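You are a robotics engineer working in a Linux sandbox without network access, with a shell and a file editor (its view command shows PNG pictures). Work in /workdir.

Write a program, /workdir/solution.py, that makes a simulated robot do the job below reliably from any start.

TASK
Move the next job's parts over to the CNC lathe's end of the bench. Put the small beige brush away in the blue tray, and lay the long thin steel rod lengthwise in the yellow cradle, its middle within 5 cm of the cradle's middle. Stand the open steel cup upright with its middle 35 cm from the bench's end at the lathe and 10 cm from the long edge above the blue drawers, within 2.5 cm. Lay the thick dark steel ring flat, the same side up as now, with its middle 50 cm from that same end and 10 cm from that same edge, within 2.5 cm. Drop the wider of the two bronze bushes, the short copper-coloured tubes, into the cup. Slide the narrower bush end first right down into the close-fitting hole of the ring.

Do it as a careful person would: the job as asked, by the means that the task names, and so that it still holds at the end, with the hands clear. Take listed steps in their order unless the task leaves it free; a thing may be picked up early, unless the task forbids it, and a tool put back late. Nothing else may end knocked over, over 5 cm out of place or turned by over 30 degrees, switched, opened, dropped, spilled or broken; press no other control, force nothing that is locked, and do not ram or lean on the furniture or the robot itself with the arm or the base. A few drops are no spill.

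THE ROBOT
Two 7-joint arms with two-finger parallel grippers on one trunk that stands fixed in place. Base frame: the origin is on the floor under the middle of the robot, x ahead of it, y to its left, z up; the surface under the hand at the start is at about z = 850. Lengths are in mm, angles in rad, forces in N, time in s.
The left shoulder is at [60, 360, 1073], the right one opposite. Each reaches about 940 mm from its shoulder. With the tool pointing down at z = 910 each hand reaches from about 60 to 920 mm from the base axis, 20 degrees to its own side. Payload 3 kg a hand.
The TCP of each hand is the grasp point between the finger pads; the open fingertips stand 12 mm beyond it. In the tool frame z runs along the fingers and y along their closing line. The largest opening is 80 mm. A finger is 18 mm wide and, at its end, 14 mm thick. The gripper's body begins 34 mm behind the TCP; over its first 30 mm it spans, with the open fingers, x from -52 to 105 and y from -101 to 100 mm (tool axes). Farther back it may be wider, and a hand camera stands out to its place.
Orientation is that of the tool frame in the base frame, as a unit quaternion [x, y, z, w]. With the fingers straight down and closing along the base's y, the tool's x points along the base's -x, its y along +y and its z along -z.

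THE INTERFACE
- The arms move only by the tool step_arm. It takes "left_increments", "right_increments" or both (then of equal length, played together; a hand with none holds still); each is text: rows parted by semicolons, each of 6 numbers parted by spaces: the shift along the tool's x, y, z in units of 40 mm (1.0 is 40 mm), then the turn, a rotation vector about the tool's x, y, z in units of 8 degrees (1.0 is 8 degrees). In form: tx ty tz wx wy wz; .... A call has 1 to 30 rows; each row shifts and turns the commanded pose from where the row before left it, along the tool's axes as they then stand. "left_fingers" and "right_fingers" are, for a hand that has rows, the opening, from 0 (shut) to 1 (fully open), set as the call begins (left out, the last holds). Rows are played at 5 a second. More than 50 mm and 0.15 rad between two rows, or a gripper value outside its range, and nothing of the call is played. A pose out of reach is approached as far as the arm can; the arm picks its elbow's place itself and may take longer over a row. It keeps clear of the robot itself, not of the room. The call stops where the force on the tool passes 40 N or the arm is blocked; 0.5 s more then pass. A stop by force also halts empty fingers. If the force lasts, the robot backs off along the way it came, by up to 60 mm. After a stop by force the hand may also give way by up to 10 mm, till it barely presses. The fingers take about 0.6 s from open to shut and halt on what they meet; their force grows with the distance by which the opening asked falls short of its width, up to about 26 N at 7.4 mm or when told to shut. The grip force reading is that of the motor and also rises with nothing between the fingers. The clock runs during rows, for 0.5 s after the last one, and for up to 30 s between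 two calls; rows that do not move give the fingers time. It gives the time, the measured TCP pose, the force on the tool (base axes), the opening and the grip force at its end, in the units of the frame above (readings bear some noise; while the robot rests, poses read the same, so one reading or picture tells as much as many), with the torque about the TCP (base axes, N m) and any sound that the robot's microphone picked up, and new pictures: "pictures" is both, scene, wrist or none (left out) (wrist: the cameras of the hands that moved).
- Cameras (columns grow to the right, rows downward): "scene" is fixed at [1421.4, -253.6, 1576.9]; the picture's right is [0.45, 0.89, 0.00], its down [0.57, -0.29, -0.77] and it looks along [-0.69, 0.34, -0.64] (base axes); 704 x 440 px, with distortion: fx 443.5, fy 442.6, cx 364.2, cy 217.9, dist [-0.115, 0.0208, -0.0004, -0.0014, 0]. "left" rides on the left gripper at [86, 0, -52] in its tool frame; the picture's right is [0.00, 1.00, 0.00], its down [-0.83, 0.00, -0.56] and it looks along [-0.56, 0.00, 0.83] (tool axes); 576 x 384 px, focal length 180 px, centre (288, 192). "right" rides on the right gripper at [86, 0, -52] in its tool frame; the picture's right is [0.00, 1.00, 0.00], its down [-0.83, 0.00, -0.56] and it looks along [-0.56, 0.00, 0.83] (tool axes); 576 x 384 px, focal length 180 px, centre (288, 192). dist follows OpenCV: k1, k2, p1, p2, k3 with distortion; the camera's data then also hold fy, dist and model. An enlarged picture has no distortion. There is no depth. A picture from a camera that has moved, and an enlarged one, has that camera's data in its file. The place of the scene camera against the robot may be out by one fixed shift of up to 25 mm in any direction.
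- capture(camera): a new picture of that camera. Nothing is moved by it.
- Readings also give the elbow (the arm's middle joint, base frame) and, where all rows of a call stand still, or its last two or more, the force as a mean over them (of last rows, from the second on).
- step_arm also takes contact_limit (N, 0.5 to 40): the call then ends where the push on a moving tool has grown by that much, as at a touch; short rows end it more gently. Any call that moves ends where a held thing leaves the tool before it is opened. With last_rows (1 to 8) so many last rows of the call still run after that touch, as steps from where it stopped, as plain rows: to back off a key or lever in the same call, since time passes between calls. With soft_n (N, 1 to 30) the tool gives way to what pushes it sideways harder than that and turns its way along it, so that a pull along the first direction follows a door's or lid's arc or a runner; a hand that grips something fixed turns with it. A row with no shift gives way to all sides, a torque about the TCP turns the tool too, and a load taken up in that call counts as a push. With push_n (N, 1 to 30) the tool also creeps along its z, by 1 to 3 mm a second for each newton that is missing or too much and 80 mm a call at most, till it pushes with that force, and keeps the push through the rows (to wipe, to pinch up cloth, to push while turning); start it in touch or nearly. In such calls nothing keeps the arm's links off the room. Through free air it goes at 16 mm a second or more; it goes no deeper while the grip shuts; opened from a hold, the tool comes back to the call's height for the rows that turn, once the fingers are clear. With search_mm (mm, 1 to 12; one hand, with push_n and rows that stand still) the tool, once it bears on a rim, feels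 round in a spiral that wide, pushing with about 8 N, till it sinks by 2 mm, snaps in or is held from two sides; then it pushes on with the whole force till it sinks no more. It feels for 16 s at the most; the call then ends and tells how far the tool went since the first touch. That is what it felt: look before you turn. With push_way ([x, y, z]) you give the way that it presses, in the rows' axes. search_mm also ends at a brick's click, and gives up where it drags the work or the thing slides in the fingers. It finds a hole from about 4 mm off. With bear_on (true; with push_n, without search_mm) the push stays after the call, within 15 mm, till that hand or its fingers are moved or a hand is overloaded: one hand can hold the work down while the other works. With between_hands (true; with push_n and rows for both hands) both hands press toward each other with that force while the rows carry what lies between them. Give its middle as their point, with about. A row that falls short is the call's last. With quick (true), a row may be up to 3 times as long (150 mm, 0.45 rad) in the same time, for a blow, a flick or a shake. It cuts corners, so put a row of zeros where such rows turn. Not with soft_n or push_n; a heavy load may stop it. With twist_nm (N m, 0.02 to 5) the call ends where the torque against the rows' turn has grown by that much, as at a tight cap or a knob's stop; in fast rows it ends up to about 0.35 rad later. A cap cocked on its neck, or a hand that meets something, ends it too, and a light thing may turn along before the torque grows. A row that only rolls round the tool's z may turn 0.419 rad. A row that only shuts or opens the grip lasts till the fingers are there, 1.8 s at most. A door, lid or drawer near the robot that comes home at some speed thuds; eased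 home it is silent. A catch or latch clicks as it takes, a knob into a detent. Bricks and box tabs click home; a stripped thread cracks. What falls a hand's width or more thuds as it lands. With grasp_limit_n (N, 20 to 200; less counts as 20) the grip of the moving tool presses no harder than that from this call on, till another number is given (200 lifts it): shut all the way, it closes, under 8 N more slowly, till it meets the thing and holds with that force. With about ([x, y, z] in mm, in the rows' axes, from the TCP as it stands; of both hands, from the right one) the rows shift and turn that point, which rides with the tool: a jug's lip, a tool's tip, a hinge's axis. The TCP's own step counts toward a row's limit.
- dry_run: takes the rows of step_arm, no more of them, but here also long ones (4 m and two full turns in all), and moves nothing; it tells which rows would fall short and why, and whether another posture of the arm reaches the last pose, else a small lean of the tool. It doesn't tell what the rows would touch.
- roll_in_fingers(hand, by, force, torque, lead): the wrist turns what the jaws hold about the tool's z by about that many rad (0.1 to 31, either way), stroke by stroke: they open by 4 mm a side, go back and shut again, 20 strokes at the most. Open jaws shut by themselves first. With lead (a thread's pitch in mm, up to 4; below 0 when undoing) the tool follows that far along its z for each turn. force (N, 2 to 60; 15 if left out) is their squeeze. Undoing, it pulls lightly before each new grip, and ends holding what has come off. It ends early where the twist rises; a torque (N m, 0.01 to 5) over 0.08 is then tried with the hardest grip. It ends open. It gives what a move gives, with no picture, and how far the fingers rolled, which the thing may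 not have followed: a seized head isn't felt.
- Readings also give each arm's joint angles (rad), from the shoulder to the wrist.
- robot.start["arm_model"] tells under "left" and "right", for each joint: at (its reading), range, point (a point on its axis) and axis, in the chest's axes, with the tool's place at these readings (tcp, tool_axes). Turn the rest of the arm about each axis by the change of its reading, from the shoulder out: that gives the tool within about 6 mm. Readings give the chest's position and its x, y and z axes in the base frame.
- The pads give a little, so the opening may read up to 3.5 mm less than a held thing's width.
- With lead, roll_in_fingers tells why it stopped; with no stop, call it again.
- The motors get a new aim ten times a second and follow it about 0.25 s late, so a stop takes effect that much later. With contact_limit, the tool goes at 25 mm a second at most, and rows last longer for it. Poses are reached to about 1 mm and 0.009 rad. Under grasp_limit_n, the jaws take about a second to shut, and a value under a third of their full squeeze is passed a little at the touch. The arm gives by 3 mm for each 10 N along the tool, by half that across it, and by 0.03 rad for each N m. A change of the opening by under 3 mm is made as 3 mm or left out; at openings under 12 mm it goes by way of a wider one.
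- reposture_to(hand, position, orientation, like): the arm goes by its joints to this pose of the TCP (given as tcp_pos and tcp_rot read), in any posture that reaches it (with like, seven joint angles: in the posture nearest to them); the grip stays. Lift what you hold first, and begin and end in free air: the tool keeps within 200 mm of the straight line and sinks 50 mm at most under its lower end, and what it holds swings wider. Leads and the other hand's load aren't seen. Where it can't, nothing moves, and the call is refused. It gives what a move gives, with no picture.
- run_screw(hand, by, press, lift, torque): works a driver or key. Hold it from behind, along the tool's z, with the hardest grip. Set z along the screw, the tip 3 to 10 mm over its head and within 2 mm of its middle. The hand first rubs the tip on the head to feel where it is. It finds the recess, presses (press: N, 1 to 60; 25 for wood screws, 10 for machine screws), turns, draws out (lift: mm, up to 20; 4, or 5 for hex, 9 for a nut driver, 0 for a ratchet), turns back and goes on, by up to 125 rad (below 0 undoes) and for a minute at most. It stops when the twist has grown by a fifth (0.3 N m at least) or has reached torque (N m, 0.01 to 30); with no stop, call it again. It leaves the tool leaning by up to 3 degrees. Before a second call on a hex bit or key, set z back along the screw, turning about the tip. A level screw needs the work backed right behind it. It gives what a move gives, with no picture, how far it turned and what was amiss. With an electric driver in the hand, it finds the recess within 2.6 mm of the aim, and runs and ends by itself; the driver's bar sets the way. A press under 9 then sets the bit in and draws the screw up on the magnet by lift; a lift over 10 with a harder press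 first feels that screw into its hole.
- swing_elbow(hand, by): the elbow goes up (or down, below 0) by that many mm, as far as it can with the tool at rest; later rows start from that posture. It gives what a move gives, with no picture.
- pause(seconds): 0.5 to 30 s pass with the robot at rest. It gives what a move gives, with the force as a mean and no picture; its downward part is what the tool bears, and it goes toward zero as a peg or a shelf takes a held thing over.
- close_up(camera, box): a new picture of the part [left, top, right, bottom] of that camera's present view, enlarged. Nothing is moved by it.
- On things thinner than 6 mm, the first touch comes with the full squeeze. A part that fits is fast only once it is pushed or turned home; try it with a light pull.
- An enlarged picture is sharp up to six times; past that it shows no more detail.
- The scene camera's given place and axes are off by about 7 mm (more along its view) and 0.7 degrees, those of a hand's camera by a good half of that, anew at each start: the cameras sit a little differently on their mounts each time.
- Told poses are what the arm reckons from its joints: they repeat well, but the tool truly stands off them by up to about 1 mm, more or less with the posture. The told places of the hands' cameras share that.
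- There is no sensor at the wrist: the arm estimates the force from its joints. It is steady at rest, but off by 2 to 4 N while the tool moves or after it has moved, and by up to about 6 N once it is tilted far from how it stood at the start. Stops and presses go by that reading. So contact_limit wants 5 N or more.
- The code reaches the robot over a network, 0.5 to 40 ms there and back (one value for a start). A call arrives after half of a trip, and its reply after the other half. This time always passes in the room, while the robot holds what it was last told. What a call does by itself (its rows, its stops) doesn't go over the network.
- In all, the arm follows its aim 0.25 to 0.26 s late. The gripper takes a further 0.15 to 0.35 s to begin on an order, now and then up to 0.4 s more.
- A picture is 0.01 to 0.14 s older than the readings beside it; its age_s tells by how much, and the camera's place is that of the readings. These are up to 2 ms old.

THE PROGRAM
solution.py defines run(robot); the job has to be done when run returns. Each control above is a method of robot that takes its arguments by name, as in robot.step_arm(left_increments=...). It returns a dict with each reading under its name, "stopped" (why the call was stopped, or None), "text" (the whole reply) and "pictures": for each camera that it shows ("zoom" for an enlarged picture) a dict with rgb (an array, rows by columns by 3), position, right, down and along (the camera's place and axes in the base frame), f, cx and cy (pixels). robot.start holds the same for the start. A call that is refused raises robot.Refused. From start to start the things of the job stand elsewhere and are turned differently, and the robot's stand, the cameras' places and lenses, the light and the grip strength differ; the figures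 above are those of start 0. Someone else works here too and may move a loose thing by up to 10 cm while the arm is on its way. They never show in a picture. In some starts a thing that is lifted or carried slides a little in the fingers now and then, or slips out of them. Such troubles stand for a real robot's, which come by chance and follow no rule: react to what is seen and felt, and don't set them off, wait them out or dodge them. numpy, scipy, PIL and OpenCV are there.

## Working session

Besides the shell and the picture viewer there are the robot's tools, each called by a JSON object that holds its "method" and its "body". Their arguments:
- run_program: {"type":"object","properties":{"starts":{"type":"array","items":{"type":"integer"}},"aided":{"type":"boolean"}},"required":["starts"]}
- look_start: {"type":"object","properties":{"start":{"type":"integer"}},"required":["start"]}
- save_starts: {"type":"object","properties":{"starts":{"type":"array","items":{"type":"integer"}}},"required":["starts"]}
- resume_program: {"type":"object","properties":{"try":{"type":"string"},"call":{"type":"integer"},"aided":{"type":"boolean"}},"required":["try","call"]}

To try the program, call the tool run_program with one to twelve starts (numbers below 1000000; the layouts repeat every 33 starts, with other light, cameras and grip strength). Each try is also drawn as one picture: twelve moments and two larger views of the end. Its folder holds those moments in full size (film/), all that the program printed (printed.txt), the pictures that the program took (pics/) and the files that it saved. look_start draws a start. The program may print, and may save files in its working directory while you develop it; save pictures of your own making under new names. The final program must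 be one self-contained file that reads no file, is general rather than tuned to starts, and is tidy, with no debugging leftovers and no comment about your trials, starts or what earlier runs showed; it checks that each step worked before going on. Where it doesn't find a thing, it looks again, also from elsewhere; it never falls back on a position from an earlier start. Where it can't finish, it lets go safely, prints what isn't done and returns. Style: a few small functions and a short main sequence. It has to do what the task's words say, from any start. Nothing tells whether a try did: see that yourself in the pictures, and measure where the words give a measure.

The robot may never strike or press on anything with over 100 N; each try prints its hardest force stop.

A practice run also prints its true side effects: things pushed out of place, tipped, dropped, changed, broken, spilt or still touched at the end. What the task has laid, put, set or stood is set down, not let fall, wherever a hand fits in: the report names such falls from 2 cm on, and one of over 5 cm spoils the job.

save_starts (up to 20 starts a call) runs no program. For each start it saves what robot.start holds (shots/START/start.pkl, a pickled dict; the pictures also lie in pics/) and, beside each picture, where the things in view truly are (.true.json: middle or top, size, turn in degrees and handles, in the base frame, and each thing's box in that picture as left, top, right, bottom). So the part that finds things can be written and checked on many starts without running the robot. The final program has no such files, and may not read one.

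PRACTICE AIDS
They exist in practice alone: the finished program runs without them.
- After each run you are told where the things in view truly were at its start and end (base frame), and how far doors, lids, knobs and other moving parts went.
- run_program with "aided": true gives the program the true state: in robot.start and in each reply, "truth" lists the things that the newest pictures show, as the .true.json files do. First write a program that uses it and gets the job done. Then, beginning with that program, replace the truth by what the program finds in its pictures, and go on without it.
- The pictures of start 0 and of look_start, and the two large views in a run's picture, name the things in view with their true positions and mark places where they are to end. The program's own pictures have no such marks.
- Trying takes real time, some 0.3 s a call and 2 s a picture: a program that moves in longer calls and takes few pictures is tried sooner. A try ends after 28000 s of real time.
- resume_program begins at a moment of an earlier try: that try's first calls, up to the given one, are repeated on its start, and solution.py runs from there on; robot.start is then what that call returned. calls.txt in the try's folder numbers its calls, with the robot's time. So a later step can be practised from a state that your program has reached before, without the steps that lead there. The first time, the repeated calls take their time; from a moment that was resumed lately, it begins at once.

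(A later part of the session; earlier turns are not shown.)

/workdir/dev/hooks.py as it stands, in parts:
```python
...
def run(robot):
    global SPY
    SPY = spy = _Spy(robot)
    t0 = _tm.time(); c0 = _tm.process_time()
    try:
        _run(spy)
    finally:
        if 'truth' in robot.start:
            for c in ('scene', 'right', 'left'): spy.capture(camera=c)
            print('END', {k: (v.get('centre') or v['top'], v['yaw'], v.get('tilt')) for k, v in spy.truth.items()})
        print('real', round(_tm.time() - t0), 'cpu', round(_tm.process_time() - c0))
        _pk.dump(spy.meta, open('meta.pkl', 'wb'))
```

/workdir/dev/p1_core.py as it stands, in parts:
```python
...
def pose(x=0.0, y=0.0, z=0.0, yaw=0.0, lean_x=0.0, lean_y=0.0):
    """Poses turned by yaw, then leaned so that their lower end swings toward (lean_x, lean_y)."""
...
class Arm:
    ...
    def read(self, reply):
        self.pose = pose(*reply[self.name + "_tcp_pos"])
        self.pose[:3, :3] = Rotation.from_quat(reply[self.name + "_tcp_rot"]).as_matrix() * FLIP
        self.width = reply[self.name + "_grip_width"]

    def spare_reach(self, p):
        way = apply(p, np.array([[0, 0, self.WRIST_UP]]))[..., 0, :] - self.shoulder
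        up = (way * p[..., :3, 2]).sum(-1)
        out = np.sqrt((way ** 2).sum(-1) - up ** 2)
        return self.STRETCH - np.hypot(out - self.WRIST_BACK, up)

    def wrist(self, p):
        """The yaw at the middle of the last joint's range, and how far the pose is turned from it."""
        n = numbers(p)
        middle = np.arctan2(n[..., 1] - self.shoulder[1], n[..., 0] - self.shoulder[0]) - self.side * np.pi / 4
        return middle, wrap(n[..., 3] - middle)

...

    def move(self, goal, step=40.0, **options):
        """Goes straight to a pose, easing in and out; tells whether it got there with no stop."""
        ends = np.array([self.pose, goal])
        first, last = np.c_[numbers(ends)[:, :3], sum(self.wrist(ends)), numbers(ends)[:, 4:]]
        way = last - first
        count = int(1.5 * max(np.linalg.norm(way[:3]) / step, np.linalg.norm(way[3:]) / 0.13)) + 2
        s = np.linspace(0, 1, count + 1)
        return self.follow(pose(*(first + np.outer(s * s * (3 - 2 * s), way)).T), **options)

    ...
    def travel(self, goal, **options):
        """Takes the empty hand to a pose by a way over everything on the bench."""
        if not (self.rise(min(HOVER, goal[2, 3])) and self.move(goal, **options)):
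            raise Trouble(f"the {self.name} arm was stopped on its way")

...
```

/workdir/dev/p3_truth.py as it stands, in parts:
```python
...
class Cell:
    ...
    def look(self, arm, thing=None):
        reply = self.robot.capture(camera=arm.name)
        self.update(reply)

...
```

{"method": "run_program", "body": {"starts": [1,10,13,19], "aided": true}}

```text
start 1: the program ran to its end; ended at 283 s after 157 calls; force stops 0; side effects: bush is still touched; picture: runs/007_start1/film.png
truly, at the start (base frame, mm): small hand brush middle [790.0, -250.0, 877.0], turned 0.0 degrees; bush tray top [847.0, 39.0, 854.0], turned -169.0 degrees; long drift middle [680.0, 359.0, 858.0], turned 120.0 degrees; yellow cradle seat top [790.0, -250.0, 877.0], turned -90.0 degrees; steel housing middle [593.0, -34.0, 880.0], turned 121.0 degrees; bench front strip top [645.0, 50.0, 850.0], turned -90.0 degrees; ring gauge middle [593.0, -174.0, 862.0], turned 34.0 degrees; large bronze bush middle [598.0, 181.0, 867.0], turned 81.0 degrees; small bronze bush middle [580.0, 110.0, 867.0], turned -90.0 degrees; ring gauge bore top [593.0, -174.0, 850.0], turned 34.0 degrees; lathe emergency stop middle [440.0, -645.0, 1205.0], slid to 0.0 (shut 0.0, open 7.0); work light switch middle [610.0, -657.0, 1208.0], turned to 30.0 degrees (shut -30.0, open 30.0); yellow cradle middle [790.0, -250.0, 881.0], turned -90.0 degrees; spindle jog button middle [500.0, -662.0, 1078.0], slid to -0.0 (shut 0.0, open 4.0); turret index button middle [600.0, -662.0, 1078.0], slid to -0.0 (shut 0.0, open 4.0); left bench drawer middle [697.0, 367.0, 734.0], slid to 0.0 (shut 0.0, open 400.0)
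truly, at the end (base frame, mm): small hand brush middle [790.0, -250.0, 877.0], turned 0.0 degrees; bush tray top [847.0, 39.0, 854.0], turned -169.0 degrees; long drift middle [680.0, 359.0, 858.0], turned 120.0 degrees; yellow cradle seat top [790.0, -250.0, 877.0], turned -90.0 degrees; steel housing middle [593.0, -33.0, 880.0], turned 121.0 degrees; bench front strip top [645.0, 50.0, 850.0], turned -90.0 degrees; ring gauge middle [581.0, -141.0, 862.0], turned 33.0 degrees; large bronze bush middle [598.0, 181.0, 867.0], turned 81.0 degrees; small bronze bush middle [581.0, -141.0, 899.0], turned -129.0 degrees; ring gauge bore top [581.0, -141.0, 850.0], turned 33.0 degrees; yellow cradle middle [790.0, -250.0, 881.0], turned -90.0 degrees; right bench drawer middle [697.0, -267.0, 734.0], slid to 0.0 (shut 0.0, open 400.0); blue bush tray middle [847.0, 39.0, 865.0], turned -169.0 degrees; left bench drawer middle [697.0, 367.0, 734.0], slid to 0.0 (shut 0.0, open 400.0)
truly, parts that move: lathe emergency stop slides from 0 (shut) to 7 (open) mm: 0 at the start, 0 to 0 on the way, 0 at the end; work light switch turns from -30 (shut) to 30 (open) degrees: 30 at the start, 30 to 30 on the way, 30 at the end; spindle jog button slides from 0 (shut) to 4 (open) mm: -0 at the start, -0 to -0 on the way, -0 at the end; turret index button slides from 0 (shut) to 4 (open) mm: -0 at the start, -0 to -0 on the way, -0 at the end; left bench drawer slides from 0 (shut) to 400 (open) mm: 0 at the start, 0 to 0 on the way, 0 at the end; right bench drawer slides from 0 (shut) to 400 (open) mm: 0 at the start, 0 to 0 on the way, 0 at the end
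!! r P12 [ 1.7 -0. ] gap 14.1 w 31.0 tilt 5 ring moved [2. 3.] dt 13 2.8 0.8
!! regrasp; tilt 5 30.4
!! r F12 [ 0.2 -1.5] gap 9.8 w 31.4 tilt 1 ring moved [0. 1.] dt 13 3.6 3.8
!! r P18 [-0.5  0.5] gap 7.3 w 30.4 tilt 4 ring moved [-1.  5.] dt 13 4.1 7.3
!! regrasp; tilt 4 30.4
!! r F18 [-0.  -0.6] gap 0.4 w 30.4 tilt 2 ring moved [-1.  2.] dt 14 3.7 2.0
!! r P12 [0.2 1.7] gap 0.9 w 30.4 tilt 2 ring moved [0. 5.] dt 12 3.3 9.7
!! r F12 [-0.8 -1.5] gap 0.2 w 30.4 tilt 2 ring moved [-1.  0.] dt 12 2.4 12.9
!! r P18 [-1.5 -0.1] gap 0.3 w 30.4 tilt 1 ring moved [-3.  4.] dt 13 3.7 9.5
!! r F18 [ 0.4 -0.9] gap 0.9 w 30.4 tilt 2 ring moved [-1.  2.] dt 13 4.2 10.9
!! r P12 [ 0.8 -0.9] gap 0.1 w 30.4 tilt 2 ring moved [0. 2.] dt 12 2.9 8.8
!! r F12 [-0.3  2. ] gap 0.8 w 30.4 tilt 2 ring moved [-1.  4.] dt 12 1.2 12.4
!! r P18 [-0.2  0.4] gap 0.5 w 30.4 tilt 1 ring moved [-2.  4.] dt 13 4.1 10.6
!! r F18 [-1.2 -0.2] gap 0.6 w 30.4 tilt 2 ring moved [-2.  2.] dt 13 3.7 10.7

start 10: the program ran to its end; ended at 272 s after 159 calls; force stops 0; side effects: bush is still touched; picture: runs/007_start10/film.png
truly, at the start (base frame, mm): small hand brush middle [790.0, -250.0, 877.0], turned 0.0 degrees; bush tray top [929.0, 226.0, 854.0], turned -157.0 degrees; long drift middle [714.0, 410.0, 858.0], turned -153.0 degrees; yellow cradle seat top [790.0, -250.0, 877.0], turned -90.0 degrees; steel housing middle [634.0, -132.0, 880.0], turned -130.0 degrees; bench front strip top [645.0, 50.0, 850.0], turned -90.0 degrees; ring gauge middle [583.0, 78.0, 862.0], turned 98.0 degrees; large bronze bush middle [635.0, 156.0, 867.0], turned 5.0 degrees; small bronze bush middle [579.0, 151.0, 867.0], turned 0.0 degrees; ring gauge bore top [583.0, 78.0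, 850.0], turned 98.0 degrees; lathe emergency stop middle [440.0, -645.0, 1205.0], slid to 0.0 (shut 0.0, open 7.0); spindle jog button middle [500.0, -662.0, 1078.0], slid to -0.0 (shut 0.0, open 4.0); work light switch middle [610.0, -657.0, 1208.0], turned to 30.0 degrees (shut -30.0, open 30.0); lube button middle [400.0, -662.0, 1078.0], slid to -0.0 (shut 0.0, open 4.0); yellow cradle middle [790.0, -250.0, 881.0], turned -90.0 degrees; turret index button middle [600.0, -662.0, 1078.0], slid to -0.0 (shut 0.0, open 4.0)
truly, at the end (base frame, mm): small hand brush middle [790.0, -250.0, 877.0], turned 0.0 degrees; bush tray top [929.0, 226.0, 854.0], turned -157.0 degrees; long drift middle [714.0, 410.0, 858.0], turned -153.0 degrees; yellow cradle seat top [790.0, -250.0, 877.0], turned -90.0 degrees; steel housing middle [634.0, -132.0, 880.0], turned -130.0 degrees; bench front strip top [645.0, 50.0, 850.0], turned -90.0 degrees; ring gauge middle [592.0, 111.0, 862.0], turned 94.0 degrees; large bronze bush middle [635.0, 156.0, 867.0], turned 5.0 degrees; small bronze bush middle [591.0, 110.0, 901.0], turned 52.0 degrees; ring gauge bore top [592.0, 111.0, 850.0], turned 94.0 degrees; lathe emergency stop middle [440.0, -645.0, 1205.0], slid to 0.0 (shut 0.0, open 7.0); spindle jog button middle [500.0, -662.0, 1078.0], slid to -0.0 (shut 0.0, open 4.0); lube button middle [400.0, -662.0, 1078.0], slid to -0.0 (shut 0.0, open 4.0); left bench drawer middle [697.0, 367.0, 734.0], slid to 0.0 (shut 0.0, open 400.0); turret index button middle [600.0, -662.0, 1078.0], slid to -0.0 (shut 0.0, open 4.0); blue bush tray middle [929.0, 226.0, 865.0], turned -157.0 degrees
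truly, parts that move: lathe emergency stop slides from 0 (shut) to 7 (open) mm: 0 at the start, 0 to 0 on the way, 0 at the end; spindle jog button slides from 0 (shut) to 4 (open) mm: -0 at the start, -0 to -0 on the way, -0 at the end; work light switch turns from -30 (shut) to 30 (open) degrees: 30 at the start, 30 to 30 on the way, 30 at the end; lube button slides from 0 (shut) to 4 (open) mm: -0 at the start, -0 to -0 on the way, -0 at the end; turret index button slides from 0 (shut) to 4 (open) mm: -0 at the start, -0 to -0 on the way, -0 at the end; chuck button slides from 0 (shut) to 4 (open) mm: -0 at the start, -0 to -0 on the way, -0 at the end; left bench drawer slides from 0 (shut) to 400 (open) mm: 0 at the start, 0 to 0 on the way, 0 at the end; right bench drawer slides from 0 (shut) to 400 (open) mm: 0 at the start, 0 to 0 on the way, 0 at the end
!! l P12 [2.1 1.1] gap 14.6 w 31.4 tilt 1 ring moved [3. 4.] dt 12 0.8 0.3
!! l F12 [ 0.8 -2.6] gap 14.8 w 31.4 tilt 1 ring moved [2. 0.] dt 12 2.6 0.2
!! l P18 [-1.  -1.4] gap 0.7 w 31.1 tilt 1 ring moved [1. 2.] dt 14 5.6 7.0
!! l F18 [-0.3 -0.3] gap 8.2 w 30.5 tilt 5 ring moved [2. 1.] dt 13 5.4 6.4
!! regrasp; tilt 5 30.5
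!! l P12 [ 0.9 -0.1] gap 0.4 w 31.1 tilt 0 ring moved [2. 2.] dt 13 3.1 6.8
!! l F12 [-1.9  1. ] gap 15.2 w 31.1 tilt 2 ring moved [1. 2.] dt 12 0.8 -0.5
!! l P18 [-0.9 -0.3] gap 0.2 w 30.2 tilt 2 ring moved [0. 1.] dt 13 4.9 8.9
!! l F18 [ 1.4 -0. ] gap 1.6 w 30.2 tilt 2 ring moved [3. 3.] dt 13 5.4 12.7
!! l P12 [-0.4  0.7] gap 2.3 w 30.2 tilt 2 ring moved [1. 3.] dt 14 2.9 8.8
!! l F12 [-0.7  0.1] gap 3.1 w 30.2 tilt 3 ring moved [0. 2.] dt 12 4.1 11.3
!! regrasp; tilt 3 30.2
!! l P18 [-0.5  0.7] gap -0.5 w 30.8 tilt 0 ring moved [-2.  2.] dt 14 6.3 8.0
!! l F18 [-0.4  1.2] gap 11.0 w 30.5 tilt 2 ring moved [-2.  3.] dt 12 5.1 2.9

start 13: the program ran to its end; ended at 246 s after 136 calls; force stops 0; side effects: bush is still touched; picture: runs/007_start13/film.png
truly, at the start (base frame, mm): small hand brush middle [790.0, -250.0, 877.0], turned 0.0 degrees; bush tray top [899.0, 81.0, 854.0], turned 9.0 degrees; long drift middle [634.0, 449.0, 858.0], turned 70.0 degrees; yellow cradle seat top [790.0, -250.0, 877.0], turned -90.0 degrees; steel housing middle [572.0, 27.0, 880.0], turned 6.0 degrees; bench front strip top [645.0, 50.0, 850.0], turned -90.0 degrees; ring gauge middle [562.0, -92.0, 862.0], turned 17.0 degrees; large bronze bush middle [679.0, -2.0, 867.0], turned 134.0 degrees; small bronze bush middle [543.0, 97.0, 867.0], turned 89.0 degrees; ring gauge bore top [562.0, -92.0, 850.0], turned 17.0 degrees; yellow cradle middle [790.0, -250.0, 881.0], turned -90.0 degrees; work light switch middle [610.0, -657.0, 1208.0], turned to 30.0 degrees (shut -30.0, open 30.0); turret index button middle [600.0, -662.0, 1078.0], slid to -0.0 (shut 0.0, open 4.0); chuck button middle [700.0, -662.0, 1078.0], slid to -0.0 (shut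 0.0, open 4.0); spindle jog button middle [500.0, -662.0, 1078.0], slid to -0.0 (shut 0.0, open 4.0); lathe emergency stop middle [440.0, -645.0, 1205.0], slid to 0.0 (shut 0.0, open 7.0)
truly, at the end (base frame, mm): small hand brush middle [790.0, -250.0, 877.0], turned 0.0 degrees; bush tray top [899.0, 81.0, 854.0], turned 9.0 degrees; long drift middle [634.0, 449.0, 858.0], turned 70.0 degrees; yellow cradle seat top [790.0, -250.0, 877.0], turned -90.0 degrees; steel housing middle [621.0, 99.0, 880.0], turned 7.0 degrees; bench front strip top [645.0, 50.0, 850.0], turned -90.0 degrees; ring gauge middle [538.0, -63.0, 862.0], turned 12.0 degrees; large bronze bush middle [679.0, -2.0, 867.0], turned 134.0 degrees; small bronze bush middle [538.0, -63.0, 897.0], turned -42.0 degrees; ring gauge bore top [538.0, -63.0, 850.0], turned 12.0 degrees; right bench drawer middle [697.0, -267.0, 734.0], slid to 0.0 (shut 0.0, open 400.0); yellow cradle middle [790.0, -250.0, 881.0], turned -90.0 degrees; blue bush tray middle [899.0, 81.0, 865.0], turned 9.0 degrees; left bench drawer middle [697.0, 367.0, 734.0], slid to 0.0 (shut 0.0, open 400.0)
truly, parts that move: work light switch turns from -30 (shut) to 30 (open) degrees: 30 at the start, 30 to 30 on the way, 30 at the end; turret index button slides from 0 (shut) to 4 (open) mm: -0 at the start, -0 to -0 on the way, -0 at the end; chuck button slides from 0 (shut) to 4 (open) mm: -0 at the start, -0 to -0 on the way, -0 at the end; spindle jog button slides from 0 (shut) to 4 (open) mm: -0 at the start, -0 to -0 on the way, -0 at the end; lathe emergency stop slides from 0 (shut) to 7 (open) mm: 0 at the start, 0 to 0 on the way, 0 at the end; left bench drawer slides from 0 (shut) to 400 (open) mm: 0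 at the start, 0 to 0 on the way, 0 at the end; right bench drawer slides from 0 (shut) to 400 (open) mm: 0 at the start, 0 to 0 on the way, 0 at the end
!! r P12 [ 1.5 -0.4] gap -0.2 w 30.4 tilt 0 ring moved [-1.  2.] dt 13 2.8 8.5
!! r F12 [0.1 0.3] gap 5.2 w 30.4 tilt 1 ring moved [-1.  1.] dt 14 3.1 7.5
!! r P18 [0.2 0.2] gap 0.6 w 30.4 tilt 0 ring moved [-2.  4.] dt 13 4.8 10.9
!! r F18 [-1.6 -0.2] gap -0.8 w 30.4 tilt 0 ring moved [-3.  1.] dt 12 4.3 15.8
!! r P12 [0.3 0.7] gap 0.6 w 30.4 tilt 0 ring moved [-2.  4.] dt 12 3.3 9.7
!! r F12 [1.6 0. ] gap 0.3 w 30.4 tilt 0 ring moved [0. 2.] dt 13 2.7 4.4
!! r P18 [-0.6 -0. ] gap 0.0 w 30.4 tilt 0 ring moved [-3.  3.] dt 13 4.4 10.5
!! r F18 [ 1.3 -1. ] gap -1.4 w 30.4 tilt 0 ring moved [-1.  1.] dt 11 4.6 16.4
!! r P12 [0.2 0.4] gap 0.3 w 30.4 tilt 0 ring moved [-2.  3.] dt 12 3.2 9.5
!! r F12 [-0.7  1.2] gap -2.6 w 30.4 tilt 0 ring moved [-3.  2.] dt 11 3.2 17.6
!! r P18 [-0.4  0.9] gap -0.6 w 30.4 tilt 0 ring moved [-3.  5.] dt 13 4.5 9.6
!! r F18 [ 0.2 -0.8] gap -2.3 w 30.4 tilt 0 ring moved [-2.  1.] dt 12 4.9 17.3

start 19: the program ran to its end; ended at 223 s after 124 calls; force stops 0; side effects: bush is still touched; picture: runs/007_start19/film.png
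truly, at the start (base frame, mm): small hand brush middle [840.0, -200.0, 877.0], turned 0.0 degrees; bush tray top [925.0, 263.0, 854.0], turned 164.0 degrees; long drift middle [763.0, 480.0, 858.0], turned 17.0 degrees; yellow cradle seat top [840.0, -200.0, 877.0], turned -90.0 degrees; steel housing middle [652.0, 76.0, 880.0], turned -128.0 degrees; bench front strip top [695.0, 100.0, 850.0], turned -90.0 degrees; ring gauge middle [639.0, -64.0, 862.0], turned -62.0 degrees; large bronze bush middle [694.0, 170.0, 867.0], turned -152.0 degrees; small bronze bush middle [608.0, 327.0, 867.0], turned 77.0 degrees; ring gauge bore top [639.0, -64.0, 850.0], turned -62.0 degrees; yellow cradle middle [840.0, -200.0, 881.0], turned -90.0 degrees; work light switch middle [660.0, -607.0, 1208.0], turned to 30.0 degrees (shut -30.0, open 30.0); turret index button middle [650.0, -612.0, 1078.0], slid to -0.0 (shut 0.0, open 4.0); right bench drawer middle [747.0, -217.0, 734.0], slid to 0.0 (shut 0.0, open 400.0); blue bush tray middle [925.0, 263.0, 865.0], turned 164.0 degrees; spindle jog button middle [550.0, -612.0, 1078.0], slid to -0.0 (shut 0.0, open 4.0)
truly, at the end (base frame, mm): small hand brush middle [840.0, -200.0, 877.0], turned 0.0 degrees; bush tray top [925.0, 263.0, 854.0], turned 164.0 degrees; long drift middle [763.0, 480.0, 858.0], turned 17.0 degrees; yellow cradle seat top [840.0, -200.0, 877.0], turned -90.0 degrees; steel housing middle [652.0, 76.0, 880.0], turned -128.0 degrees; bench front strip top [695.0, 100.0, 850.0], turned -90.0 degrees; ring gauge middle [646.0, -22.0, 862.0], turned -66.0 degrees; large bronze bush middle [694.0, 170.0, 867.0], turned -152.0 degrees; small bronze bush middle [647.0, -22.0, 893.0], turned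 42.0 degrees; ring gauge bore top [646.0, -22.0, 850.0], turned -66.0 degrees; yellow cradle middle [840.0, -200.0, 881.0], turned -90.0 degrees; lube button middle [450.0, -612.0, 1078.0], slid to -0.0 (shut 0.0, open 4.0); lathe emergency stop middle [490.0, -595.0, 1205.0], slid to 0.0 (shut 0.0, open 7.0); right bench drawer middle [747.0, -217.0, 734.0], slid to 0.0 (shut 0.0, open 400.0); spindle jog button middle [550.0, -612.0, 1078.0], slid to -0.0 (shut 0.0, open 4.0); turret index button middle [650.0, -612.0, 1078.0], slid to -0.0 (shut 0.0, open 4.0)
truly, parts that move: work light switch turns from -30 (shut) to 30 (open) degrees: 30 at the start, 30 to 30 on the way, 30 at the end; turret index button slides from 0 (shut) to 4 (open) mm: -0 at the start, -0 to -0 on the way, -0 at the end; right bench drawer slides from 0 (shut) to 400 (open) mm: 0 at the start, 0 to 0 on the way, 0 at the end; spindle jog button slides from 0 (shut) to 4 (open) mm: -0 at the start, -0 to -0 on the way, -0 at the end; lathe emergency stop slides from 0 (shut) to 7 (open) mm: 0 at the start, 0 to 0 on the way, 0 at the end; lube button slides from 0 (shut) to 4 (open) mm: -0 at the start, -0 to -0 on the way, -0 at the end; chuck button slides from 0 (shut) to 4 (open) mm: -0 at the start, -0 to -0 on the way, -0 at the end; left bench drawer slides from 0 (shut) to 400 (open) mm: 0 at the start, 0 to 0 on the way, 0 at the end
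!! l P12 [-1.4 -0.7] gap 7.3 w 30.2 tilt 1 ring moved [0. 2.] dt 14 -1.5 5.0
!! l F12 [-0.6  0. ] gap 2.4 w 30.2 tilt 1 ring moved [0. 4.] dt 13 -3.2 -2.5
!! l P18 [0.  1.3] gap 1.2 w 30.2 tilt 1 ring moved [1. 5.] dt 13 -1.4 4.6
!! l F18 [-1.8 -0.2] gap 1.6 w 30.2 tilt 1 ring moved [-1.  2.] dt 15 -2.0 -1.8
!! l P12 [2.  1.9] gap 2.1 w 30.2 tilt 1 ring moved [2. 5.] dt 13 -2.5 3.7
!! l F12 [0.7 0.7] gap 1.3 w 30.2 tilt 1 ring moved [0. 3.] dt 12 -2.6 7.4
!! l P18 [ 0.8 -1. ] gap 2.0 w 30.2 tilt 1 ring moved [2. 3.] dt 13 -1.5 4.6
!! l F18 [-1.9 -0.6] gap 2.4 w 30.2 tilt 1 ring moved [-1.  2.] dt 13 -1.7 3.6
!! l P12 [ 1.3 -0.1] gap -0.5 w 30.2 tilt 1 ring moved [3. 3.] dt 13 -2.6 3.2
!! l F12 [0.9 0.4] gap 1.2 w 30.2 tilt 1 ring moved [1. 3.] dt 12 -2.7 8.3
!! l P18 [-0.1 -0.9] gap 1.5 w 30.2 tilt 1 ring moved [0. 3.] dt 13 -1.7 4.9
!! l F18 [-0.1 -0.7] gap 1.8 w 30.2 tilt 1 ring moved [0. 2.] dt 13 -1.2 6.3
```

```bash
cd /workdir; grep -H "left the tool" runs/00[67]*/log.txt | cut -c1-120; python3 - <<'E'
p=open('dev/p1_core.py').read()
p=p.replace("def move(self, goal, step=40.0, **options):","def move(self, goal, step=48.0, **options):").replace("/ 0.13)) + 2","/ 0.145)) + 2")
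open('dev/p1_core.py','w').write(p)
E
cat > dev/x_data.py <<'E'

def run(robot):
    cell = Cell(robot); T = cell.things
    rng = np.random.default_rng(int(robot.start['left_tcp_pos'][0] * 10))
    def shot(arm, p):
        arm.travel(p); cell.look(arm)
    def over(arm, name, z=980, zoom=False):
        for k in range(200):
            p = pose(*(T[name].pose[:2, 3] + rng.normal(size=2) * (3 + k)), z, arm.side * -0.4 + rng.uniform(-1.3, 1.3))
            if arm.spare_reach(p) > 12 and abs(arm.wrist(p)[1]) < 2.4:
                shot(arm, p)
                if zoom: robot.close_up(camera=arm.name, box=[144, 70, 432, 262])
                return
    R, L = cell.right, cell.left
    L.move(pose(630, 420, 1090)); cell.look(L)
    shot(R, pose(630, -300, 1090)); shot(R, pose(630, -20, 1090))
    for yaw in (-1.1, 0.3, 1.9):
        shot(R, pose(640, 0, 1000, yaw))
    over(R, 'brush'); R.travel(R.rest)
    shot(L, pose(630, 150, 1090))
    for yaw in (1.1, -0.3, -1.9):
        shot(L, pose(640, 150, 1000, yaw))
    over(L, 'cup'); over(L, 'ring', zoom=True); over(L, 'narrow bush', zoom=True); over(L, 'rod')
E
sed -i "s/for c in ('scene', 'right', 'left'): spy.capture(camera=c)/spy.capture(camera='scene')/" dev/hooks.py
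cat dev/p1_core.py dev/p2_things.py dev/p3_truth.py dev/p4_job.py dev/x_data.py dev/hooks.py > solution.py
```

```text
runs/007_start13/log.txt:      [17] stop [542.3, 97.5, 946.6] [-0.7, -0.2, -1.2] 0.0 stopped in row 6 (right hand): the 
```

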